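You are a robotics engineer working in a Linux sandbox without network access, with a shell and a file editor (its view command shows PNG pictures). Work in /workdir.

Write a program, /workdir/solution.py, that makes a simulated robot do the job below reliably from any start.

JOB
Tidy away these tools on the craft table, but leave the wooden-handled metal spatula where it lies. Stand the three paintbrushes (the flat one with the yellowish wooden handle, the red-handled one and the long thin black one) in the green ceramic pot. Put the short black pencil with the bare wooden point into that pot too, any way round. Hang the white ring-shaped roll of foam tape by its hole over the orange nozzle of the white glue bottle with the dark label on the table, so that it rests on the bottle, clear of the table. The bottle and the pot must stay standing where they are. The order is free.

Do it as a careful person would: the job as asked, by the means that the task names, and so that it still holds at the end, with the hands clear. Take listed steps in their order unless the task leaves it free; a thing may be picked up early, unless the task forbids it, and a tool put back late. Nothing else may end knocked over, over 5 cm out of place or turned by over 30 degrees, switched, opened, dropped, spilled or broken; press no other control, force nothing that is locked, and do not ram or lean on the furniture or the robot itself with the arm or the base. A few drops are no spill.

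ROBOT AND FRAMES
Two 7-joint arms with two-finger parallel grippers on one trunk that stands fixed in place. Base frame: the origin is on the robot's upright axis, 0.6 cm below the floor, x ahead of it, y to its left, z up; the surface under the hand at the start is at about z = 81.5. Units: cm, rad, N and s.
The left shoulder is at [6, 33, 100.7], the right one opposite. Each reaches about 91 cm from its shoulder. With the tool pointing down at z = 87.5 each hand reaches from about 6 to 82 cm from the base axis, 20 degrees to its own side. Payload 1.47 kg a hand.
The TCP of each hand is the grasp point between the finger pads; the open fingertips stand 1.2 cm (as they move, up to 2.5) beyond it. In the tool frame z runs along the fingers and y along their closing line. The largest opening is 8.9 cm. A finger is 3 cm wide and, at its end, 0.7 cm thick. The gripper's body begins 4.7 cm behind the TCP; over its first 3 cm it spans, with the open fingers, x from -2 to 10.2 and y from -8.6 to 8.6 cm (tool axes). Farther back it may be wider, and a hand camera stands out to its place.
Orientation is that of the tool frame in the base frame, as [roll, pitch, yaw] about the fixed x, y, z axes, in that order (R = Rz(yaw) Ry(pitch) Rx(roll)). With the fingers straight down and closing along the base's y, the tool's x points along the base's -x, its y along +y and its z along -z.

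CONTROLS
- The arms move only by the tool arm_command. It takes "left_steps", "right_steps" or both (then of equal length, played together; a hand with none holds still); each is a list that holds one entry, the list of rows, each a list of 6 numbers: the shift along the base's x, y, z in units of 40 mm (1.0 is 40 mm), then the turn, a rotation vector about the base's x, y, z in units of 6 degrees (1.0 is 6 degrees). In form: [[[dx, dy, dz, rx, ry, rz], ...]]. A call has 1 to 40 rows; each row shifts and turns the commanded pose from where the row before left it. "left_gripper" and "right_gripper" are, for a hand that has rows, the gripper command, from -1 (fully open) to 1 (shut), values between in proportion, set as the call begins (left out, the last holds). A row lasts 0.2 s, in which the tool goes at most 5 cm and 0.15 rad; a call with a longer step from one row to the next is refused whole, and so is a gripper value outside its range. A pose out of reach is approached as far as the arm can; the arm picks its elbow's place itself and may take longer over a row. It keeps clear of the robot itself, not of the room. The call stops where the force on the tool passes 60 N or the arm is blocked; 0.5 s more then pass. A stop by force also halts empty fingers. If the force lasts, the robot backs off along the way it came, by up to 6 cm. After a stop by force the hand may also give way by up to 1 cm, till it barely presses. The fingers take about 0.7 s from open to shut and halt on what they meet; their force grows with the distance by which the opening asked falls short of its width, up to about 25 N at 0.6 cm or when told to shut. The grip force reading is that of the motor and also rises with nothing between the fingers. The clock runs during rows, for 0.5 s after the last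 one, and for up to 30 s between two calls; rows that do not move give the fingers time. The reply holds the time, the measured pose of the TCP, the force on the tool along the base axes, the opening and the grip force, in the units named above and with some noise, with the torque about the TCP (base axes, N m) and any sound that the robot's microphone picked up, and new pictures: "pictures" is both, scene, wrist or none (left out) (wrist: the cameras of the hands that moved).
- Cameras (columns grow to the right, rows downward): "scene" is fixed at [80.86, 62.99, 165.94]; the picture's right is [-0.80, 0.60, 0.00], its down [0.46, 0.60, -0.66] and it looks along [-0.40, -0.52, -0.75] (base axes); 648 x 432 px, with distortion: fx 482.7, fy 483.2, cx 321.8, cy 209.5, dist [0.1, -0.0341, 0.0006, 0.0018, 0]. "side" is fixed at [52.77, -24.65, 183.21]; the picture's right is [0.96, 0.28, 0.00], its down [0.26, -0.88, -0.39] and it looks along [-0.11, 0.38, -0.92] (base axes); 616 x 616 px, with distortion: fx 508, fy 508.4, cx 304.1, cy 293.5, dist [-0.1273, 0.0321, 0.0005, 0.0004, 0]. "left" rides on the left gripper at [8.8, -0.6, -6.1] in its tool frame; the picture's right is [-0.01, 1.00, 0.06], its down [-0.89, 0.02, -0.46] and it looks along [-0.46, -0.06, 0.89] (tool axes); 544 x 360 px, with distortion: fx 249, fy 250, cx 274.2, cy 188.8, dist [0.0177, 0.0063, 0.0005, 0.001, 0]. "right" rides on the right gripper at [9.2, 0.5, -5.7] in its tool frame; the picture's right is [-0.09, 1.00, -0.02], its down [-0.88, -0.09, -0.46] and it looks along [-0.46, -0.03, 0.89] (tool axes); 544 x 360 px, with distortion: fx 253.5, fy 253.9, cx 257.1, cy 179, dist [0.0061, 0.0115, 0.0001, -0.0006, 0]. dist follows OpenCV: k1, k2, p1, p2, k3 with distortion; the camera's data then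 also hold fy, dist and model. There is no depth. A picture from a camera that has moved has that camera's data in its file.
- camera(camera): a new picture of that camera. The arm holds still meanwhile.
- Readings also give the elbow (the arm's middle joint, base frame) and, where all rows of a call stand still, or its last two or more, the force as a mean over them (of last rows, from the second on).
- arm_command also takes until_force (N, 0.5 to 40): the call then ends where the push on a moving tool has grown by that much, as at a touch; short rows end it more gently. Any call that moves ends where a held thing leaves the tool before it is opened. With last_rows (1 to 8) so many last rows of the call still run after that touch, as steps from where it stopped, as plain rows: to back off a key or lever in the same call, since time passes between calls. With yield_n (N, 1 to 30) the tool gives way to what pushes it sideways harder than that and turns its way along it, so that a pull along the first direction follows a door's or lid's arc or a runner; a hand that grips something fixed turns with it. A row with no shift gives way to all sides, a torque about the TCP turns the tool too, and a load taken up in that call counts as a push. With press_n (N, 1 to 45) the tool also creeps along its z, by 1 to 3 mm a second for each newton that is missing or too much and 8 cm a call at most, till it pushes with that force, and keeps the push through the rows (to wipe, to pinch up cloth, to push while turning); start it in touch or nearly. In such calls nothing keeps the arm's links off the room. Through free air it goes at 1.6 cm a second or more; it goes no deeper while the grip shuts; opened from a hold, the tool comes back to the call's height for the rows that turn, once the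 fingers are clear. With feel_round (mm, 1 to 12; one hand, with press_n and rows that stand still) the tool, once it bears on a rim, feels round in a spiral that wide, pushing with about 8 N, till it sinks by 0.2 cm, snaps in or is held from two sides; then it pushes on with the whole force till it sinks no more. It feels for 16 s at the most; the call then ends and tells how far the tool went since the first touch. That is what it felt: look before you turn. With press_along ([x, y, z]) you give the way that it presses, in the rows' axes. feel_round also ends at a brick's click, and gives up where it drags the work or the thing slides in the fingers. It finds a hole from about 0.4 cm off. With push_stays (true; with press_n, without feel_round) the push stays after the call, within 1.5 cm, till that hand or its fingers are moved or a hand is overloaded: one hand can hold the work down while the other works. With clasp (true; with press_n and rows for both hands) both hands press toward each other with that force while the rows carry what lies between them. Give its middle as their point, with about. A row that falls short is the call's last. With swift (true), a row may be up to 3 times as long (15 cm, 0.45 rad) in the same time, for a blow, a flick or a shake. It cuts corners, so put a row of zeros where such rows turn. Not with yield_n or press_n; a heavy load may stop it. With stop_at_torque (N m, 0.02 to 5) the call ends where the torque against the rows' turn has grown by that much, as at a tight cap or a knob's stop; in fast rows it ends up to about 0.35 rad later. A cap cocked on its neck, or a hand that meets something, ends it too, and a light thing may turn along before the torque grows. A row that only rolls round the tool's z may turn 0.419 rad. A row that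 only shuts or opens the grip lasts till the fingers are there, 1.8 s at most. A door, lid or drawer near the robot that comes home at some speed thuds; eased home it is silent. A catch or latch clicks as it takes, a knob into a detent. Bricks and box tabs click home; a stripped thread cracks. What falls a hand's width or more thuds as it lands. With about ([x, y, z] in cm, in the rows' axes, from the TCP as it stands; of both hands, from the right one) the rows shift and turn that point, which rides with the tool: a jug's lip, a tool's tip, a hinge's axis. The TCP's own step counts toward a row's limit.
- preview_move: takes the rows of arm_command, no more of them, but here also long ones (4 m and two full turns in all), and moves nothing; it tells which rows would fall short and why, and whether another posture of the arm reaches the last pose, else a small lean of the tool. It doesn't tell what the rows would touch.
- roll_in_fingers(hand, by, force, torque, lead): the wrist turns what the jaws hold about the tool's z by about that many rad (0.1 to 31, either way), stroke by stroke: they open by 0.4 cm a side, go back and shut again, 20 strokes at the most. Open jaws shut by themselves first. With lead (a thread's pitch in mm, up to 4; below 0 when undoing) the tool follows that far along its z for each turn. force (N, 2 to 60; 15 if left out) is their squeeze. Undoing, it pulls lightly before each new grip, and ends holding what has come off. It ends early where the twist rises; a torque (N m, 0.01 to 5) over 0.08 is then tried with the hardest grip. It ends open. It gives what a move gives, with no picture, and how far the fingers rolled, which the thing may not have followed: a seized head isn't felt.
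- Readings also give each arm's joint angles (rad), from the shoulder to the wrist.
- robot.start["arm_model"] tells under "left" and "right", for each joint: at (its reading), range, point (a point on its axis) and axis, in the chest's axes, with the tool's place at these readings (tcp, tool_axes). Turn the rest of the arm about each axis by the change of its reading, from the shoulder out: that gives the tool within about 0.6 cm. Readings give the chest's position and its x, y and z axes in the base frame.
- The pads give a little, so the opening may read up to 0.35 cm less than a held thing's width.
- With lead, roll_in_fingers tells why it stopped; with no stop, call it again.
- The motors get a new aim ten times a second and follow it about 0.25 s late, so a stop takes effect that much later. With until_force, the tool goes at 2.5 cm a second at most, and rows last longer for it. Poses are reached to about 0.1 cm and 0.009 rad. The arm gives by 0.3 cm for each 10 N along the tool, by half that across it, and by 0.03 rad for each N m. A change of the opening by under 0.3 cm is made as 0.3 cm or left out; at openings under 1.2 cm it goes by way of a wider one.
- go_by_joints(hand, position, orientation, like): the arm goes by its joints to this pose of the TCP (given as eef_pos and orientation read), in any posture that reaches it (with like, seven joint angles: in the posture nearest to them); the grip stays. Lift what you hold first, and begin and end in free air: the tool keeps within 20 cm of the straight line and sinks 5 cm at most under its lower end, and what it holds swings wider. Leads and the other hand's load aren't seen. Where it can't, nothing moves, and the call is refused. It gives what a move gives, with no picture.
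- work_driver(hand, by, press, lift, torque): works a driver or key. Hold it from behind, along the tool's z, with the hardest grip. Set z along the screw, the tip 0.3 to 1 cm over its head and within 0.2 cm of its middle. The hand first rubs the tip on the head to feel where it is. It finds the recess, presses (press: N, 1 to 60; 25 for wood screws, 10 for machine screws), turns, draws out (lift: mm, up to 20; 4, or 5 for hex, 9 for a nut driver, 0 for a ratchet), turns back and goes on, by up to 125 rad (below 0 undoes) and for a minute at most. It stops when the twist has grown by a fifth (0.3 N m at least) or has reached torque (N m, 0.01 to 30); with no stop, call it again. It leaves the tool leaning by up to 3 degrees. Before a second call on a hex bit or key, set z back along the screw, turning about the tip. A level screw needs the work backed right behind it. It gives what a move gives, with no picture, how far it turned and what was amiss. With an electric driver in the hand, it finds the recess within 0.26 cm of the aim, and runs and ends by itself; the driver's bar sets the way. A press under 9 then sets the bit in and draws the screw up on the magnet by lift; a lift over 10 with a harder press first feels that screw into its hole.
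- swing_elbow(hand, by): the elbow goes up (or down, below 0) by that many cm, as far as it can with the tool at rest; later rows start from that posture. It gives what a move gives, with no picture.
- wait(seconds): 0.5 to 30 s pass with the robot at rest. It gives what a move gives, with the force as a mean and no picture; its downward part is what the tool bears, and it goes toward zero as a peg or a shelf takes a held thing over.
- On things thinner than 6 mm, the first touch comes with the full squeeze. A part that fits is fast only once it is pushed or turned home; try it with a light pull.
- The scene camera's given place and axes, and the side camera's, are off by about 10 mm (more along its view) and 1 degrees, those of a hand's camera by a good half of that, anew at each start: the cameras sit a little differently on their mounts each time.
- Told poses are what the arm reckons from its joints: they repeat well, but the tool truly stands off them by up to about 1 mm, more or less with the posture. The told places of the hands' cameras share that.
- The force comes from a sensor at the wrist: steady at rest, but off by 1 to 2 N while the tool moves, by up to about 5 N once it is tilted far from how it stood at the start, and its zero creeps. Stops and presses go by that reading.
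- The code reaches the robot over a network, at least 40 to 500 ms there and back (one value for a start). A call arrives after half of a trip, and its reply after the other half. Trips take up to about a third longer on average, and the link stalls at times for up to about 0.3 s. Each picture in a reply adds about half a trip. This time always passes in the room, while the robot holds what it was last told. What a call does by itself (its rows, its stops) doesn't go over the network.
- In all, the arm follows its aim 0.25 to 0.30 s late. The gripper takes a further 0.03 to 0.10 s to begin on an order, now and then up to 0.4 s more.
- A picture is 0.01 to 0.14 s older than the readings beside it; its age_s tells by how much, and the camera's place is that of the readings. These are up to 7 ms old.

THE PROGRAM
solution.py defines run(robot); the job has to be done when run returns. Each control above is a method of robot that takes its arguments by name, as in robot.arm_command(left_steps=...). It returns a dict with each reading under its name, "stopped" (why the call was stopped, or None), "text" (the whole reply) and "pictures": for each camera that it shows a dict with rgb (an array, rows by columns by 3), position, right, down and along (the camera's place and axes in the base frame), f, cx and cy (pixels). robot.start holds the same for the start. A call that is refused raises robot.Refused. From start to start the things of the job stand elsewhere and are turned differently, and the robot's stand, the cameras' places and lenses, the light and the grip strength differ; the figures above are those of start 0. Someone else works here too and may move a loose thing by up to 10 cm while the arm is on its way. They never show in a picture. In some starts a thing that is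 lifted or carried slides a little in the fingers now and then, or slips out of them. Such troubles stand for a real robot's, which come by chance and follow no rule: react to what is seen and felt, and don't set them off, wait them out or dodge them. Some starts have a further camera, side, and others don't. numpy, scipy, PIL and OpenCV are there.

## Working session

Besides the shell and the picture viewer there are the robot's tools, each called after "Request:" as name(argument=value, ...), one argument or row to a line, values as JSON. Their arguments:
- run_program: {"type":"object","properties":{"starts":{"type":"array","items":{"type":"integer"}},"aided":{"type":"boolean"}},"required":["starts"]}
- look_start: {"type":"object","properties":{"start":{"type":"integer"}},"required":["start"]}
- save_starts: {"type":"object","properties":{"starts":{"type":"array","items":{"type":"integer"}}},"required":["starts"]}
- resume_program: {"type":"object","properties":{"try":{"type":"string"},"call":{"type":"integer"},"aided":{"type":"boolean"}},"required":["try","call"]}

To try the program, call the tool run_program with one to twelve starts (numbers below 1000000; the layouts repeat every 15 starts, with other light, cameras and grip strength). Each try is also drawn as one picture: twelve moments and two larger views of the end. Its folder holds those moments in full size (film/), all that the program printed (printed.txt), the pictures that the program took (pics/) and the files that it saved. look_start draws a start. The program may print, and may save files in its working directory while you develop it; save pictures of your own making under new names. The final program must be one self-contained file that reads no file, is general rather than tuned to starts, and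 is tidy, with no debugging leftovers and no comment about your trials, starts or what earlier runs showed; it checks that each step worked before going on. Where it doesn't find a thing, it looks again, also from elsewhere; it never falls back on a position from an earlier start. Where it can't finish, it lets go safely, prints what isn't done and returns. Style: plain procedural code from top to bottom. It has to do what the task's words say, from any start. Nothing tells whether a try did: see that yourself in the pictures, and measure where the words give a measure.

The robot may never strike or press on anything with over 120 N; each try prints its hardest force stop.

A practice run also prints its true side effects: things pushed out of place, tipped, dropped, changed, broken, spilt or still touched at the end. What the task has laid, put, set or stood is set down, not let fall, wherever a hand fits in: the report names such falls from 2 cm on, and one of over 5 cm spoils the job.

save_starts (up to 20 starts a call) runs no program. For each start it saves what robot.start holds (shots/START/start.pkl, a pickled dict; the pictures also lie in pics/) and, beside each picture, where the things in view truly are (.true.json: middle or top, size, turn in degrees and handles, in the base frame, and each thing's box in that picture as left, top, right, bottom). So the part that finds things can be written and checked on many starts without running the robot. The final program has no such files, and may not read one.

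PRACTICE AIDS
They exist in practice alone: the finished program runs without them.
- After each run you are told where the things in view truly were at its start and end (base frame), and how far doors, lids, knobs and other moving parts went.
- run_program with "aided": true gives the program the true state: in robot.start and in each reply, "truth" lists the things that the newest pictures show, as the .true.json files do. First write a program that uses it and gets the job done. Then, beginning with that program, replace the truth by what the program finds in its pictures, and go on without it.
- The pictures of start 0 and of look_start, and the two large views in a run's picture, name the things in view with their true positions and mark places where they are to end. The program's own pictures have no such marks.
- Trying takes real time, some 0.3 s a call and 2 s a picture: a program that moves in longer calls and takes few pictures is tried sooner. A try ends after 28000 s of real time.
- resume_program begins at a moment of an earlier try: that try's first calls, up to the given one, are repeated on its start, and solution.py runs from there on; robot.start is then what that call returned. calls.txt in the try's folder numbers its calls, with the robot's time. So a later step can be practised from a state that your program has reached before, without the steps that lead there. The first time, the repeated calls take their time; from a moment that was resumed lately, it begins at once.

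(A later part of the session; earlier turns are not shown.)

```bash
cd /workdir && ls && ls src dev runs && cat src/10_head.py src/20_arm.py
```

```text
dev
pics
runs
shots
solution.py
src
start0
dev:
cal0.py
exp1.py
exp2.py
exp_head.py
geo.py
geo2.py
geo3.py
kin0.py
mont.py
out
stub.py
t1.py
t2.py
truth.py

runs:
002_start1
003_start0
004_start0
005_start1
005_start2
005_start3
005_start5
006_start0
007_start0
008_start10
008_start4
008_start6
008_start7
008_start8
008_start9
009_start101
009_start102
009_start103
009_start104
009_start105
009_start106
009_start107
009_start108
009_start109
009_start110

src:
10_head.py
20_arm.py
30_move.py
60_plan.py
"""Tidy the craft table: pencil and brushes into the pot, tape ring onto the glue bottle.

Lengths are in cm, angles in rad, all in the base frame. A pose is
[x, y, z, roll, pitch, yaw]: roll is pi with the fingers down, yaw is the side on which
the hand's camera sits, and a pitch below zero points the fingers toward that side.
"""
import itertools
from types import SimpleNamespace as Record

import cv2
import numpy as np
from scipy import ndimage
from scipy.optimize import least_squares, minimize
from scipy.spatial.transform import Rotation

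PI = np.pi
UP = np.array([0.0, 0.0, 1.0])
SIDE = {"left": 1, "right": -1}

FULL_OPENING = 8.89
FINGER_END = 2.5          # fingertips beyond the TCP when nearly shut
FINGER_HALF_WIDTH = 1.5
CAMERA_DOWN = -0.47       # pitch at which a hand's camera looks straight down
TRAVEL_HEIGHT = 32.0      # an empty hand travels this high over the table
LOOK_HEIGHT = 25.0        # lowest height from which to look without knowing what is below
HOVER = 9.0               # height over a grasp for the last look


class Trouble(Exception):
    """A step did not work out."""


# ---------------------------------------------------------------- geometry

def wrap(angle):
    return (angle + PI) % (2 * PI) - PI


def norm(vectors):
    return np.sqrt(np.sum(np.square(vectors), axis=-1))


def unit(vectors):
    return vectors / np.maximum(norm(vectors), 1e-9)[..., None]


def heading(angle):
    """Level unit vectors for angles about the upright axis."""
    return np.stack([np.cos(angle), np.sin(angle), np.zeros_like(angle)], axis=-1)


def bearing(vectors):
    return np.arctan2(vectors[..., 1], vectors[..., 0])


def tool_axes(poses):
    return Rotation.from_euler("xyz", poses[..., 3:]).as_matrix()


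def pose_for(place, pitch, yaw, point=(0.0, 0.0, 0.0)):
    """The pose that brings a point given in the tool's frame to a place."""
    pose = np.array([0.0, 0.0, 0.0, PI, pitch, yaw])
    pose[:3] = place - tool_axes(pose) @ point
    return pose


def shifted(pose, shift):
    return np.concatenate([pose[:3] + shift, pose[3:]])


def in_tool(pose, points):
    return (points - pose[:3]) @ tool_axes(pose)


def in_base(pose, points):
    return pose[:3] + points @ tool_axes(pose).T


def segment_distance(points, start, end):
    way = end - start
    share = np.clip((points - start) @ way / (way @ way), 0.0, 1.0)
    return norm(points - start - share[..., None] * way)


# ---------------------------------------------------------------- model of the arms

def arm_model(start, hand):
    model = start["arm_model"][hand]
    chest, axes = np.array(start["chest position"]), np.array(start["chest axes"])
    return Record(at=np.array(model["at"]), limits=np.array(model["range"]),
                  points=chest + model["point"] @ axes, axes=unit(model["axis"] @ axes),
                  tcp=chest + model["tcp"] @ axes, tool=(model["tool_axes"] @ axes).T)


def arm_shape(arm, joints):
    """TCP, tool axes, joint points and joint axes for each row of joint angles."""
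    turn = np.tile(np.eye(3), (len(joints), 1, 1))
    place = np.tile(arm.points[0], (len(joints), 1))
    links = np.diff(np.vstack([arm.points, arm.tcp]), axis=0)
    points, axes = [], []
    for axis, link, angle in zip(arm.axes, links, (joints - arm.at).T[..., None, None]):
        points.append(place)
        axes.append(turn @ axis)
        cross = np.cross(np.eye(3), axis)
        turn = turn @ (np.eye(3) + np.sin(angle) * cross + (1 - np.cos(angle)) * (cross @ cross))
        place = place + turn @ link
    return Record(tcp=place, tool=turn @ arm.tool,
                  points=np.stack(points, axis=1), axes=np.stack(axes, axis=1))


def reach(arm, joints, poses, rounds, keep_elbow=False):
    """Joint angles that reach the poses by the least change, as the robot chooses them."""
    goal = tool_axes(poses)
    for _ in range(rounds):
        shape = arm_shape(arm, joints)
        twist = Rotation.from_matrix(goal @ shape.tool.transpose(0, 2, 1)).as_rotvec()
        error = np.hstack([(poses[:, :3] - shape.tcp) / 100, twist])
        sweep = np.cross(shape.axes, (shape.tcp[:, None] - shape.points) / 100)
        effect = np.concatenate([sweep, shape.axes], axis=2)
        if keep_elbow:
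            effect[:, 2] = 0.0
        damped = effect.transpose(0, 2, 1) @ effect + 1e-4 * np.eye(6)
        step = (effect @ np.linalg.solve(damped, error[..., None]))[..., 0]
        joints = joints + step / np.maximum(1.0, norm(step) / 0.5)[:, None]
    return joints


def posture(arm, poses, swivel=0.0):
    """Joint angles for the poses with the elbow up and the third joint at swivel."""
    hand_sign = np.sign(arm.axes[0, 2])
    toward = bearing(poses[:, :3] - arm.points[0])
    joints = np.tile([0.0, 0.0, 0.0, 1.7, 0.0, 1.45, 0.0], (len(poses), 1))
    joints[:, 0] = hand_sign * toward - swivel
    joints[:, 2] = swivel
    joints[:, 6] = hand_sign * (toward - poses[:, 5])
    joints = reach(arm, joints, poses, 16, keep_elbow=True)
    joints[:, 6] = wrap(joints[:, 6])
    return joints


def hand_balls(opening):
    """Balls (x, y, z, radius in the tool's frame) that cover the hand at an opening."""
    balls = [(0, 0, -7, 2.6), (-4, 0, -9.7, 2.5), (6, 0, -10.3, 1.5), (9, 0, -7.2, 2.7),
             (0, 0, -17, 4.6), (0, 0, -21, 4.4), (0, 0, -25, 4.8)]
    for side in (-1, 1):
        inner = opening / 2
        balls += [(x, side * (inner + 0.35), 2.05, 0.5) for x in (-1.1, 0, 1.1)]
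        balls += [(x, side * (inner + 0.6), z, 0.7) for x in (-0.9, 0.9) for z in (1, 0, -1, -2)]
        balls += [(0, side * (inner + 2.3), -3, 1.2), (0, side * (inner + 4.3), -4.7, 1.2),
                  (0, side * 1.7, -3.6, 1.5), (0, side * 3.2, -7, 2.6),
                  (0, side * 2.2, -10, 3.4), (0, side * 2, -13.5, 3.7)]
    return np.array(balls, dtype=float)


def body_balls(shape, balls):
    """Centres and radii of balls over the arm's links and of those riding on the tool."""
    elbow, wrist = shape.points[:, 3], shape.points[:, 4]
    forearm = shape.axes[:, 4] * np.sign(np.sum(shape.axes[:, 4] * (wrist - elbow), 1))[:, None]
    links = [elbow + across * shape.axes[:, 3] for across in (-6, 0, 6)]
    links += [wrist - back * forearm for back in (28, 23, 18, 13)]
    links += [wrist - back * forearm + across * shape.axes[:, 5]
              for back in (9, 4.5, 0) for across in (-4.5, 0, 4.5)]
    riding = shape.tcp[:, None] + balls[..., :3] @ shape.tool.transpose(0, 2, 1)
    centres = np.concatenate([np.stack(links, 1), riding], axis=1)
    return centres, np.concatenate([np.full(len(links), 4.8), balls[:, 3]])


# ---------------------------------------------------------------- judging a way

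def pot_distance(pot, points):
    """Distance from the wall of the pot."""
    wall = (pot.radius - pot.inner) / 2
    aside = np.abs(norm(points[..., :2] - pot.top[:2]) - pot.inner - wall) - wall
    over = points[..., 2] - pot.top[2]
    return np.where(over > 0, np.hypot(np.maximum(aside, 0), over), aside)


def room_around(job, points, ignore):
    """Distance from everything that stands on the table, but for the thing to ignore."""
    cell = np.rint((points - job.clutter.corner) / job.clutter.step).astype(int)
    cell = np.clip(cell, 0, np.array(job.clutter.distance.shape) - 1)
    distances = [job.clutter.distance[cell[..., 0], cell[..., 1], cell[..., 2]]]
    distances += [segment_distance(points, *ends) - 1.0 for ends in job.standing]
    if job.pot and ignore != "pot":
        distances.append(pot_distance(job.pot, points))
    if job.bottle and ignore != "bottle":
        top, tall = job.bottle.top, job.bottle.top[2] - job.table
        for below, radius in ((0.02, 0.04), (0.2, 0.1), (0.47, 0.2)):
            distances.append(segment_distance(points, top - below * tall * UP, top - tall * UP)
                             - radius * tall)
    return np.min(distances, axis=0)


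def strain(job, hand, joints, poses, balls, ignore=None):
    """A cost that grows near joint limits and obstacles; infinite where a posture won't do."""
    arm = job.arms[hand]
    shape = arm_shape(arm, joints)
    low = np.maximum(arm.limits[:, 0], [-2.4, -1.6, -1.9, 0.5, -3.1, -0.9, -3.1])
    high = np.minimum(arm.limits[:, 1], [2.4, 1.5, 1.9, 2.85, 3.1, 2.5, 3.1])
    slack = np.minimum(joints - low, high - joints).min(axis=1)
    centres, radii = body_balls(shape, balls)
    room = (room_around(job, centres, ignore) - radii).min(axis=1)
    bulky = radii > 2.0
    room = np.minimum(room, (centres[:, bulky, 2] - radii[bulky]).min(axis=1) - job.table)
    cost = 10 * np.maximum(0.3 - slack, 0) + np.maximum(2.5 - room, 0) ** 2
    fine = (norm(shape.tcp - poses[:, :3]) < 0.3) & (slack > 0.08) & (room > job.least_room)
    return np.where(fine, cost, np.inf)


def rehearse(job, hand, joints, ways, balls, ignore=None):
    """Follow many ways (way, waypoint, pose) in the model: their costs and last joint angles."""
    ways = np.asarray(ways)
    joints = np.array(np.broadcast_to(joints, (len(ways), 7)))
    costs = np.zeros(len(ways))
    for leg in range(ways.shape[1] - 1):
        start, change = ways[:, leg], ways[:, leg + 1] - ways[:, leg]
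        steps = np.ceil(np.maximum(norm(change[:, :3]) / 2.0, norm(change[:, 3:]) / 0.15))
        for step in range(1, int(steps.max()) + 1):
            going = np.isfinite(costs) & (step <= steps)
            if not going.any():
                break
            poses = start[going] + change[going] * (step / steps[going])[:, None]
            joints[going] = reach(job.arms[hand], joints[going], poses, 2)
            costs[going] = np.maximum(costs[going],
                                      strain(job, hand, joints[going], poses, balls, ignore))
    return costs, joints
```

```bash
cd /workdir && cat src/30_move.py src/60_plan.py
```

```text
# ---------------------------------------------------------------- moving

def pose_now(job, hand):
    pose = np.array(job.reading[hand + "_eef_pos"] + job.reading[hand + "_orientation"])
    pose[3] %= 2 * PI
    return pose


def joints_now(job, hand):
    return np.array(job.reading[hand + "_joint angles"])


def opening_now(job, hand):
    return job.reading[hand + "_grip_width"]


def rows_along(start, way, stride, swing):
    """Rows of arm_command that lead from a pose through the poses of a way."""
    start = np.append(start[:5], way[0][5] + wrap(start[5] - way[0][5]))
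    poses = [start]
    for goal in way:
        change = goal - poses[-1]
        count = max(1, int(np.ceil(max(norm(change[:3]) / stride, norm(change[3:]) / swing))))
        poses.extend(np.linspace(poses[-1], goal, count + 1)[1:])
    poses = np.array(poses)
    turns = Rotation.from_euler("xyz", poses[:, 3:])
    return np.hstack([np.diff(poses[:, :3], axis=0) / 4,
                      (turns[1:] * turns[:-1].inv()).as_rotvec(degrees=True) / 6]).tolist()


def command(job, hand, rows, **options):
    """Play rows, up to the first stop; tells why it stopped, or None."""
    for first in range(0, len(rows), 40):
        job.reading = job.robot.arm_command(**{hand + "_steps": [rows[first:first + 40]]}, **options)
        if job.reading["stopped"]:
            break
    return job.reading["stopped"]


def move(job, hand, way, stride=3.5):
    """Go through free air along a way, and make sure that the hand arrives."""
    stopped = command(job, hand, rows_along(pose_now(job, hand), way, stride, 0.12))
    miss = pose_now(job, hand) - way[-1]
    if norm(miss[:3]) > 0.6 or norm(wrap(miss[3:])) > 0.06:
        raise Trouble(f"the {hand} hand did not arrive ({stopped or 'out of reach'})")


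def feel(job, hand, goal, stride, force):
    """Go slowly toward a pose; tells whether a touch ended the move."""
    rows = rows_along(pose_now(job, hand), [goal], stride, 0.05)
    return bool(command(job, hand, rows, until_force=force))


def set_opening(job, hand, opening):
    command(job, hand, [[0.0] * 6], **{hand + "_gripper": 1 - 2 * opening / FULL_OPENING})


def drawn_in(arm, pose):
    """The pose, brought toward the shoulder as far as the arm's reach demands."""
    fingers = tool_axes(pose)[:, 2]
    for _ in range(40):
        stretch = pose[:3] - 24.7 * fingers - arm.points[0]
        wrist = stretch - 7.6 * unit(stretch - (stretch @ fingers) * fingers)
        if norm(wrist) < 61.0:
            break
        pose = shifted(pose, -max(0.5, norm(wrist) - 61.0) * heading(bearing(wrist)))
    return pose


def aloft(job, hand, pose):
    """A pose at travelling height over the given one."""
    high = shifted(pose, max(0.0, job.table + TRAVEL_HEIGHT - pose[2]) * UP)
    high[4] = np.clip(high[4], -0.6, 0.6)
    return drawn_in(job.arms[hand], high)


def rise(job, hand):
    pose = pose_now(job, hand)
    if pose[2] < job.table + TRAVEL_HEIGHT - 2.5:
        move(job, hand, [aloft(job, hand, pose)])


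def jump(job, hand, pose, joints):
    """Change to a pose and a posture, high over the table."""
    job.reading = job.robot.go_by_joints(hand=hand, position=pose[:3].tolist(),
                                         orientation=wrap(pose[3:]).tolist(), like=joints.tolist())
    if norm(pose_now(job, hand)[:3] - pose[:3]) > 1.0:
        raise Trouble(f"the {hand} arm did not change its posture ({job.reading['stopped']})")


def park(job, hand):
    place = np.array([32.0, 48.0 * SIDE[hand], job.table + TRAVEL_HEIGHT + 3])
    if norm(pose_now(job, hand)[:2] - place[:2]) > 2.0:
        rise(job, hand)
        pose = pose_for(place, CAMERA_DOWN / 2, 0.4 * SIDE[hand])
        jump(job, hand, pose, posture(job.arms[hand], pose[None])[0])


def travel(job, hand, pose, joints):
    """Bring an empty hand to a high pose, with the other one out of its way."""
    park(job, "left" if hand == "right" else "right")
    rise(job, hand)
    try:
        jump(job, hand, pose, joints)
    except job.robot.Refused:
        place = np.array([46.0, 20.0 * SIDE[hand], job.table + TRAVEL_HEIGHT + 3])
        between = pose_for(place, 0.0, 0.0)
        jump(job, hand, between, posture(job.arms[hand], between[None])[0])
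        jump(job, hand, pose, joints)


# ---------------------------------------------------------------- planning
#
# A thing has a kind, a point and an axis. For a brush or the pencil the point is the end
# that goes down into the pot; for the ring it is the middle of its lower face.

def as_held(pose, thing):
    return Record(**{**vars(thing), "point": in_tool(pose, thing.point),
                     "axis": thing.axis @ tool_axes(pose)})


def as_placed(pose, held):
    return Record(**{**vars(held), "point": in_base(pose, held.point),
                     "axis": tool_axes(pose) @ held.axis})


def outline(thing):
    """Points along a rod or round the wall of the ring."""
    if thing.kind != "ring":
        return thing.point + np.linspace(0.4, thing.length - 0.4, 13)[:, None] * thing.axis
    tip = Rotation.align_vectors([thing.axis], [UP])[0]
    wall = heading(np.arange(14) * PI / 7) * (thing.radius + thing.inner) / 2
    return thing.point + tip.apply(wall + 0.4 * UP)


def loose_opening(thing):
    return thing.width + (1.5 if thing.kind == "ring" else 1.1)


def grasp_pose(job, spot, pitch, yaw):
    """Fingertips on the table, with the low part of the pads at the spot."""
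    pose = pose_for(spot, pitch, yaw, [np.clip(-3.5 * pitch, -1.15, 1.15), 0.0, FINGER_END - 0.3])
    pose[2] = job.table + FINGER_END * np.cos(pitch) + (FINGER_HALF_WIDTH - 0.1) * abs(np.sin(pitch))
    return pose


def ring_grasps(job, ring):
    """Grasps (cost, pose) on the wall of the ring, leaning so as to leave room for the nozzle."""
    wall = (ring.radius + ring.inner) / 2
    return [(0.0, grasp_pose(job, ring.point + wall * heading(yaw + side * PI / 2), CAMERA_DOWN, yaw))
            for yaw in np.arange(12) * PI / 6 for side in (-1, 1)]


def rod_grasps(job, rod, places):
    """Grasps (cost, pose) across a rod, at the given distances from its lower end."""
    return [(abs(pitch) * 2 + (side < 0) * 0.5,
             grasp_pose(job, rod.point + place * rod.axis, pitch, bearing(side * rod.axis)))
            for place in places for side in (1, -1) for pitch in (0.0, 0.25, -0.25, -0.5)]


def approaches(job, grasps, opening):
    """The ways in which a hand can come down to the grasps, the easiest first."""
    found = []
    balls = hand_balls(opening)
    swivels = np.array([0.0, -0.5, 0.5])
    for hand in SIDE:
        ways = np.array([[pose, shifted(pose, 3 * UP), hover, aloft(job, hand, hover)]
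                         for _, pose in grasps for hover in [shifted(pose, HOVER * UP)]])
        ways = np.repeat(ways, len(swivels), axis=0)
        swivel = np.tile(swivels, len(grasps))
        joints = posture(job.arms[hand], ways[:, 0], swivel)
        low, at_hover = rehearse(job, hand, joints, ways[:, :3], balls)
        low = np.maximum(low, strain(job, hand, joints, ways[:, 0], balls))
        high, at_top = rehearse(job, hand, at_hover, ways[:, 2:], balls)
        costs = (np.maximum(low, high) + np.abs(swivel)).reshape(len(grasps), -1)
        for number, (cost, _) in enumerate(grasps):
            row = number * len(swivels) + costs[number].argmin()
            found.append(Record(cost=cost + costs[number].min(), hand=hand, grasp=ways[row, 0],
                                hover=ways[row, 2], top=ways[row, 3],
                                hover_joints=at_hover[row], top_joints=at_top[row]))
    return sorted((one for one in found if np.isfinite(one.cost)), key=lambda one: one.cost)


def pot_endings(job, rod):
    """Endings (cost, over, down, away) that stand a held rod in the pot, leaning off the hand."""
    pot, is_pencil = job.pot, rod.kind == "pencil"
    side = np.sign(rod.axis[0])
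    tilt = 0.45 if is_pencil else 0.33
    pitch = wrap(side * tilt - PI / 2 - np.arctan2(rod.axis[2], rod.axis[0]))
    balls = hand_balls(loose_opening(rod))
    waiting = [outline(thing) for thing in job.lying.values() if thing.kind != rod.kind]
    endings = []
    for toward, lane in itertools.product(np.radians(np.arange(-120, 121, 20)),
                                          [0.0] if is_pencil else [-0.38, 0.38]):
        yaw = toward if side > 0 else toward + PI
        aside = lane * pot.inner * heading(toward + PI / 2)
        back = np.sqrt((pot.inner - 1.0) ** 2 - aside @ aside) * heading(toward)
        foot = np.append(pot.top[:2], job.table + 0.8) + aside - back
        down = pose_for(foot, pitch, yaw, rod.point)
        lifts = np.arange(0.0, 8.0, 0.2)
        gaps = pot_distance(pot, in_base(down, balls[:, :3]) + lifts[:, None, None] * UP) - balls[:, 3]
        short = max(lifts[gaps.min(axis=1) < 0.3], default=-0.2) + 0.2
        down = shifted(down, short * UP)
        shaft = outline(as_placed(down, rod))
        head = pot.top + 7.0 * heading(toward)
        cost = 0.5 * abs(toward) + 2 * short
        cost += sum(3 * max(1.5 - segment_distance(shaft, *ends).min(), 0) for ends in job.standing)
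        if not is_pencil:
            cost += sum(0.4 * max(11 - norm((points[7] - head)[:2]), 0) for points in waiting)
        if short < 1.5:
            endings.append((cost, pose_for(pot.top + aside / 2 + 2.5 * UP, pitch, yaw, rod.point),
                            down, shifted(down, UP - 6 * tool_axes(down)[:, 2])))
    return endings


def bottle_endings(job, ring):
    """Endings that thread the held ring over the nozzle, down to the bottle's shoulders."""
    top = job.bottle.top
    tall = top[2] - job.table
    pitch = wrap(-PI / 2 - np.arctan2(ring.axis[2], ring.axis[0]))
    free_middle = ring.point + [0.0, 0.45 * np.sign(ring.point[1]), 0.0]
    endings = []
    for yaw in np.arange(12) * PI / 6:
        down = pose_for(top - 0.32 * tall * UP, pitch, yaw, free_middle)
        endings.append((0.0, pose_for(top + 2.0 * UP, pitch, yaw, free_middle),
                        down, shifted(down, -9 * tool_axes(down)[:, 2])))
    return endings


def carry(job, hand, joints, start, held, endings, target):
    """The easiest way from a start to one of the endings: its cost and its waypoints."""
    arm = job.arms[hand]
    ways, costs = [], []
    for lift in (0.0, 7.0, 14.0, 22.0):
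        raised = drawn_in(arm, shifted(start, lift * UP)) if lift else start
        for cost, *last in endings:
            turn = wrap(last[0][5] - start[5])
            above = max(min(raised[2] + 4, job.table + 36) - last[0][2], 0.0) if lift else 0.0
            last = np.array([shifted(last[0], above * UP)] + last)
            for turned in (turn, turn - np.copysign(2 * PI, turn)):
                if abs(turned) < 5.5:
                    last[:, 5] = start[5] + turned
                    ways.append(np.vstack([start, raised, last]))
                    costs.append(cost + 0.08 * lift + 0.3 * abs(turned))
    if not ways:
        return np.inf, None
    ways, balls = np.array(ways), hand_balls(loose_opening(held))
    load = np.vstack([balls, np.insert(outline(held), 3, 0.7, axis=1)])
    free, joints = rehearse(job, hand, joints, ways[:, :4], load)
    costs = np.array(costs) + free
    fine = np.isfinite(costs)
    if fine.any():
        leaving = [[*way[3:], aloft(job, hand, way[5])] for way in ways[fine]]
        costs[fine] += rehearse(job, hand, joints[fine], leaving, balls, ignore=target)[0]
    return costs.min(), ways[costs.argmin()]


def endings_for(job, held, target):
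    return {"pot": pot_endings, "bottle": bottle_endings, "table": table_endings}[target](job, held)


def best_plan(job, thing, grasps, target):
    """The easiest grasp together with a way to the target, or None."""
    best = None
    for plan in approaches(job, grasps, loose_opening(thing))[:14]:
        if best and plan.cost > best.total - 1.5:
            break
        held = as_held(plan.grasp, thing)
        cost, plan.way = carry(job, plan.hand, plan.hover_joints, plan.hover, held,
                               endings_for(job, held, target), target)
        plan.target, plan.total = target, plan.cost + cost
        if plan.total < (best.total if best else np.inf):
            best = plan
    return best


def table_endings(job, rod):
    """Endings that lay a held rod on a roomy part of the table, to be taken anew."""
    side = np.sign(rod.axis[0])
    pitch = -np.arctan2(side * rod.axis[2], side * rod.axis[0])
    x, y, toward = np.mgrid[40:65:2.0, -34:35:2.0, -PI / 2:PI / 2 + 0.1:PI / 4].reshape(3, -1)
    middles = np.stack([x, y, np.full_like(x, job.table + rod.width / 2)], axis=1)
    points = middles[:, None] + np.linspace(-0.5, 0.5, 9)[:, None] * rod.length * heading(toward)[:, None]
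    margin = np.minimum(bare_margin(job, points), room_around(job, points, None)).min(axis=1)
    for other in job.lying.values():
        if other.kind != rod.kind:
            margin = np.minimum(margin, norm(points[:, :, None] - outline(other)).min(axis=(1, 2)))
    headroom = room_around(job, middles + 10 * UP, None)
    costs = np.maximum(6 - margin, 0) + 0.7 * np.maximum(14 - headroom, 0)
    costs += 0.03 * norm(middles - job.pot.top) + 0.3 * np.abs(toward) + 100 * (margin < 2.5)
    endings = []
    while len(endings) < 12 and costs.min() < 100:
        best = costs.argmin()
        down = pose_for(points[best, 0], pitch, toward[best] + (side < 0) * PI, rod.point)
        endings.append((costs[best], shifted(down, HOVER * UP), down, shifted(down, HOVER * UP)))
        costs[(norm(middles - middles[best]) < 7) & (np.abs(toward - toward[best]) < 1)] = 100
    return endings


def plan_for(job, thing):
    """A plan that puts the thing away, or else one that lays it where it is easier to take."""
    if thing.kind == "ring":
        return best_plan(job, thing, ring_grasps(job, thing), "bottle")
    deep = job.pot.top[2] - job.table
    if thing.kind == "pencil":
        high, anywhere = [thing.length - 0.6], np.array([0.3, 0.55, 0.85]) * thing.length
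    else:
        high, anywhere = [deep + 0.3, deep + 1.5], np.array([0.12, 0.25, 0.45, 0.68]) * thing.length
    direct = best_plan(job, thing, rod_grasps(job, thing, high), "pot")
    if direct and (direct.cost < 4.0 or thing.kind in job.laid_anew):
        return direct
    grasps = [(cost + 2 * abs(place / thing.length - 0.55), pose)
              for place in anywhere for cost, pose in rod_grasps(job, thing, [place])]
    detour = best_plan(job, thing, grasps, "table")
    return detour if detour and (not direct or detour.cost + 1.5 < direct.cost) else direct
```

```bash
cd /workdir && cat dev/stub.py dev/exp2.py dev/cal0.py dev/truth.py dev/mont.py
```

```text
# ---- truth stubs
import pickle, time, builtins
NAMES={'flat':'flat paintbrush','red':'soft dusting brush','fine':'fine paintbrush','pencil':'black pencil','ring':'foam tape roll'}
TR={}
def upd(r):
    for t in r.get('truth',[]): TR[t['name']]=t
def true_thing(k):
    t=TR[NAMES[k]]; u=heading(np.radians(t['yaw'])); L=t['size'][0]
    if k=='ring': return Record(kind=k,point=np.array(t['centre'][:2]+[t['foot_top_z'][0]]),axis=UP,radius=L/2,inner=L/2*0.655,width=L/2*0.345)
    if k=='pencil': u=-u
    return Record(kind=k,point=np.array(t['centre'])-u*L/2,axis=u,length=L,width=t['size'][2])
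def true_job(st):
    job=Record(reading=st,arms={h:arm_model(st,h) for h in SIDE},table=TR['brush pot']['foot_top_z'][0],standing=[],least_room=0.5,laid_anew=set(),
        clutter=Record(corner=np.zeros(3),step=1,distance=np.full((1,1,1),99.)),lying={k:true_thing(k) for k in NAMES})
    true_targets(job); return job
def true_targets(job):
    t=TR['brush pot']; job.pot=Record(top=np.array(t['centre'][:2]+[t['foot_top_z'][1]]),radius=t['size'][0]/2,inner=t['size'][0]/2*0.87)
    t=TR['glue bottle']; job.bottle=Record(top=np.array(t['centre'][:2]+[t['foot_top_z'][1]]))
def bare_margin(job,points):
    t=TR['paste spatula']; u=heading(np.radians(t['yaw']+180-27))
    d=(np.array(t['centre'])-points)@u
    return np.minimum(d-14,44-d)
LOG=[]
def print(*a):
    with open('dbg.txt','a') as f: builtins.print(*a,file=f)
def snap(job,cam,tag):
    r=job.robot.camera(camera=cam); upd(r)
    LOG.append(dict(tag=tag,pictures=r['pictures'],truth=r.get('truth'),all=dict(TR),reading={k:v for k,v in job.reading.items() if k not in('pictures','truth','arm_model')}))
    return {t['name']:t for t in r.get('truth',[])}
def inhand(job,hand,k,held,tag):
    seen={}
    for c in ('scene',hand): seen.update(snap(job,c,f'{k} {tag} {hand}'))
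    t=seen.get(NAMES[k]); p=pose_now(job,hand)
    mid=held.point+held.axis*(0.42 if k=='ring' else held.length/2)
    if t:
        off=in_tool(p,np.array(t['centre']))-mid
        print('  ','SLID' if norm(off)>0.35 else 'ok',k,tag,off.round(2),'tilt',t['tilt'],'exp',np.degrees(np.arcsin((tool_axes(p)@held.axis)[2])).round(),'axis',held.axis.round(1),'w',opening_now(job,hand),job.reading['t'])
def run(robot):
    st=robot.start; upd(st)
    LOG.append(dict(tag='start',pictures=st['pictures'],truth=st['truth'],all=dict(TR),reading={k:v for k,v in st.items() if k not in('pictures','truth')}))
    job=true_job(st); job.robot=robot
    try:
        for h in SIDE: park(job,h)
        zt=job.table
        for hand,s in (('right',-1),('left',1)):
            for x,y,z,pitch,yaw in [(46,26,35,-0.47,0),(38,8,25,-0.47,-0.9),(54,6,25,-0.47,0),(72,8,25,-0.55,0),(62,30,25,-0.47,0),(56,16,25,0.1,0),(42,28,25,-0.47,1.57)]:
                move(job,hand,[np.array([x,y*s,zt+z,PI,pitch,yaw*s])]); snap(job,hand,'survey')
            park(job,hand)
        for k in ('ring','pencil','fine','flat','red'):
          for attempt in range(4):
            thing=job.lying[k]=true_thing(k); true_targets(job)
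            p=plan_for(job,thing)
            if not p: print(k,'NO PLAN'); break
            hand=p.hand
            print(k,hand,p.target,'pitch',p.grasp[4],'cost',round(p.total,1),'T',job.reading['t'])
            try:
                travel(job,hand,p.top,p.top_joints)
                set_opening(job,hand,loose_opening(thing))
                move(job,hand,[p.hover]); snap(job,hand,f'{k} hover')
                if norm(true_thing(k).point-thing.point)>0.5: print('   MOVED',k,thing.point,true_thing(k).point); continue
                move(job,hand,[shifted(p.grasp,0.6*UP)],2.5)
                hit=feel(job,hand,shifted(p.grasp,-0.6*UP),0.08,3)
                print('   touch',hit,(pose_now(job,hand)-p.grasp)[:3].round(2))
                snap(job,hand,f'{k} down'); snap(job,'scene',f'{k} down')
                if norm(true_thing(k).point-thing.point)>0.5: print('   MOVED LATE',k,thing.point,true_thing(k).point); move(job,hand,[p.hover]); continue
                set_opening(job,hand,0); print('   shut',opening_now(job,hand),job.reading[hand+'_gripper_force'])
                snap(job,hand,f'{k} shut')
                held=as_held(pose_now(job,hand),true_thing(k))
                move(job,hand,[p.hover],2.5); inhand(job,hand,k,held,'lifted')
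                move(job,hand,p.way[:4]); inhand(job,hand,k,held,'over'); snap(job,'left' if hand=='right' else 'right',f'{k} watch')
                if p.target=='table': move(job,hand,[shifted(p.way[4],0.6*UP)],2.5)
                hit=feel(job,hand,p.way[4],0.1 if p.target=='table' else 0.45,3); print('   in',job.reading['stopped'],(pose_now(job,hand)-p.way[4])[:3].round(2)); inhand(job,hand,k,held,'in')
                z0=TR[NAMES[k]]['centre'][2]
                set_opening(job,hand,opening_now(job,hand)+(0.6 if k=='ring' else 1.1)); move(job,hand,[p.way[5]],2)
                rise(job,hand)
                if p.target!='table':
                    top=getattr(job,p.target).top
                    for dx in ((0,) if k in('ring','pencil') else (0,-9)):
                        ps=drawn_in(job.arms[hand],pose_for(np.append(top[:2],job.table+38)+[dx,0,0],CAMERA_DOWN,0.,[9,0,-6]))
                        if dx==0: travel(job,hand,ps,posture(job.arms[hand],ps[None])[0])
                        else: move(job,hand,[ps])
                        snap(job,hand,f'{k} after')
                snap(job,'scene',f'{k} after')
                t=TR[NAMES[k]]; old=(job.pot.top,job.bottle.top); true_targets(job)
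                print('   END',k,p.target,'fall',round(z0-t['centre'][2],1),'yaw',t['yaw'],'tilt',t['tilt'],(np.array(t['foot_top_z'])-job.table).round(1),'moved',norm(job.pot.top-old[0]).round(1),norm(job.bottle.top-old[1]).round(1))
                if p.target=='table': job.laid_anew.add(k); continue
                del job.lying[k]
                if k not in('ring','pencil'):
                    a=np.radians(t['tilt']); u=heading(np.radians(t['yaw']))*np.cos(a)+UP*np.sin(a); c=np.array(t['centre'])
                    job.standing.append((c-u*thing.length/2,c+u*thing.length/2))
                break
            except Trouble as e:
                print('   TROUBLE',k,e,opening_now(job,hand),(pose_now(job,hand)[:3]-job.table*UP).round(1),job.reading['t'],[l for l in job.reading['text'].split('\n') if 'sound' in l]); rise(job,hand); snap(job,'scene','trouble'); t=TR[NAMES[k]]; print('    TROUBLE',t['centre'],t['yaw'],t['tilt'])
    finally:
        pickle.dump(LOG,open('log.pkl','wb'))
import pickle, numpy as np, cv2, itertools, time, sys
from scipy.spatial.transform import Rotation
from scipy.optimize import least_squares
from types import SimpleNamespace as NS
from mont import mont
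def make_view(name,p):
    v=NS(name=name,rgb=p['rgb'],told_place=np.array(p['position']),told_axes=np.array([p['right'],p['down'],p['along']]),
       K=np.array([[p['f'],0,p['cx']],[0,p.get('fy',p['f']),p['cy']],[0,0,1.]]),dist=np.array(p.get('dist',np.zeros(5)),float))
    mount(v,np.zeros(6)); return v
def mount(v,m):
    v.axes=Rotation.from_rotvec(m[3:]).as_matrix()@v.told_axes; v.place=v.told_place+m[:3]@v.told_axes
def project(v,P):
    c=(P-v.place)@v.axes.T; z=np.maximum(c[...,2],1e-3)
    x,y=np.clip(c[...,0]/z,-2,2),np.clip(c[...,1]/z,-2,2); r=x*x+y*y; k1,k2,p1,p2,k3=v.dist; f=1+r*(k1+r*(k2+r*k3))
    return np.stack([(x*f+2*p1*x*y+p2*(r+2*x*x))*v.K[0,0]+v.K[0,2],(y*f+p1*(r+2*y*y)+2*p2*x*y)*v.K[1,1]+v.K[1,2]],-1)
def local_rays(v,px):
    n=cv2.undistortPoints(np.asarray(px,float).reshape(-1,1,2),v.K,v.dist).reshape(-1,2)
    return np.c_[n,np.ones(len(n))]
def hit(v,r,z):
    d=r@v.axes; return v.place+d*((z-v.place[2])/d[:,2])[:,None]
def grid(z,s=0.125,xr=(20,105),yr=(-60,60)):
    X,Y=np.meshgrid(np.arange(*xr,s),np.arange(*yr,s),indexing='ij')
    return np.stack([X,Y,np.full_like(X,z)],-1)
def sample(v,im,P):
    uv=project(v,P).astype(np.float32); return cv2.remap(im,uv,None,cv2.INTER_LINEAR)
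def calibrate(views,z0):
    sift=cv2.SIFT_create(1200,contrastThreshold=0.02,enable_precise_upscale=True)
    for v in views:
        k,v.desc=sift.detectAndCompute(cv2.cvtColor(v.rgb,cv2.COLOR_RGB2GRAY),None)
        v.rays=local_rays(v,[p.pt for p in k])
    pairs=[]
    bf=cv2.BFMatcher()
    for a,b in itertools.combinations(views,2):
        m=[(p.queryIdx,p.trainIdx) for p,q in bf.knnMatch(a.desc,b.desc,2) if p.distance<0.75*q.distance]
        if len(m)<10: continue
        i,j=np.array(m).T
        d=(hit(a,a.rays[i],z0)-hit(b,b.rays[j],z0))[:,:2]
        ok=np.linalg.norm(d,axis=1)<4
        if ok.sum()>=10: pairs.append((a,b,a.rays[i[ok]],b.rays[j[ok]]))
    def res(x):
        for v in views: mount(v,x[1:7] if v.name=='left' else x[7:])
        r=[(hit(a,ra,x[0])-hit(b,rb,x[0]))[:,:2].ravel()/0.08 for a,b,ra,rb in pairs]
        return np.concatenate(r+[x[1:]/np.tile([.5]*3+[.01]*3,2)])
    s=least_squares(res,np.r_[z0,np.zeros(12)],loss='soft_l1')
    s=least_squares(res,s.x,loss='cauchy'); r=res(s.x)
    print(len(pairs),len(r)//2,'med',np.median(np.abs(r))*0.08,s.x.round(3))
    return s.x
def load(run):
    L=pickle.load(open(f'/workdir/runs/{run}/log.pkl','rb'))
    T={t['name']:t for t in L[0]['truth']}
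    views=[make_view(n,p) for st in L for n,p in st['pictures'].items() if n in('left','right')]
    return T,views
if __name__=='__main__':
  for s in (1,2,3,5):
    T,views=load(f'005_start{s}'); zt=T['brush pot']['foot_top_z'][0]
    t=time.time(); x=calibrate(views,zt+0.5); print('true',zt,time.time()-t)
    G=grid(x[0]+0.3); acc=0;W=0
    for v in views[2:]:
        im=v.rgb.astype(np.float32); im=im/np.median(im[60:280,150:400].reshape(-1,3),0)*80
        w=np.ones(im.shape[:2],np.float32); w[265:]=0
        w=sample(v,w,G)*(30/np.linalg.norm(G-v.place,axis=-1))**16
        acc=acc+sample(v,im,G)*w[...,None]; W=W+w
    cv2.imwrite(f'out/o{s}.png',np.clip(acc/(W[...,None]+1e-12),0,255)[...,::-1].astype(np.uint8))
import json,glob,pickle
def truth(s):
    d={}
    for f in glob.glob(f'/workdir/shots/{s}/pics/*.true.json'):
        for t in json.load(open(f))['things']: d[t['name']]=t
    return d
def start(s): return pickle.load(open(f'/workdir/shots/{s}/start.pkl','rb'))
import sys, cv2, numpy as np
def mont(ims, cols, out, scale=1.0):
    h=max(i.shape[0] for i in ims); w=max(i.shape[1] for i in ims)
    rows=(len(ims)+cols-1)//cols
    M=np.zeros((rows*h,cols*w,3),np.uint8)
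    for k,i in enumerate(ims):
        if i.ndim==2: i=cv2.cvtColor(i,cv2.COLOR_GRAY2BGR)
        M[k//cols*h:k//cols*h+i.shape[0],k%cols*w:k%cols*w+i.shape[1]]=i
    if scale!=1: M=cv2.resize(M,None,fx=scale,fy=scale,interpolation=cv2.INTER_AREA if scale<1 else cv2.INTER_CUBIC)
    cv2.imwrite(out,M)
if __name__=='__main__':
    ims=[]
    for f in sys.argv[3:]:
        i=cv2.imread(f); cv2.putText(i,f.split('/')[-1],(3,12),0,0.45,(0,255,255),1); ims.append(i)
    mont(ims,int(sys.argv[1]),'/workdir/dev/out/m.png',float(sys.argv[2]))
```

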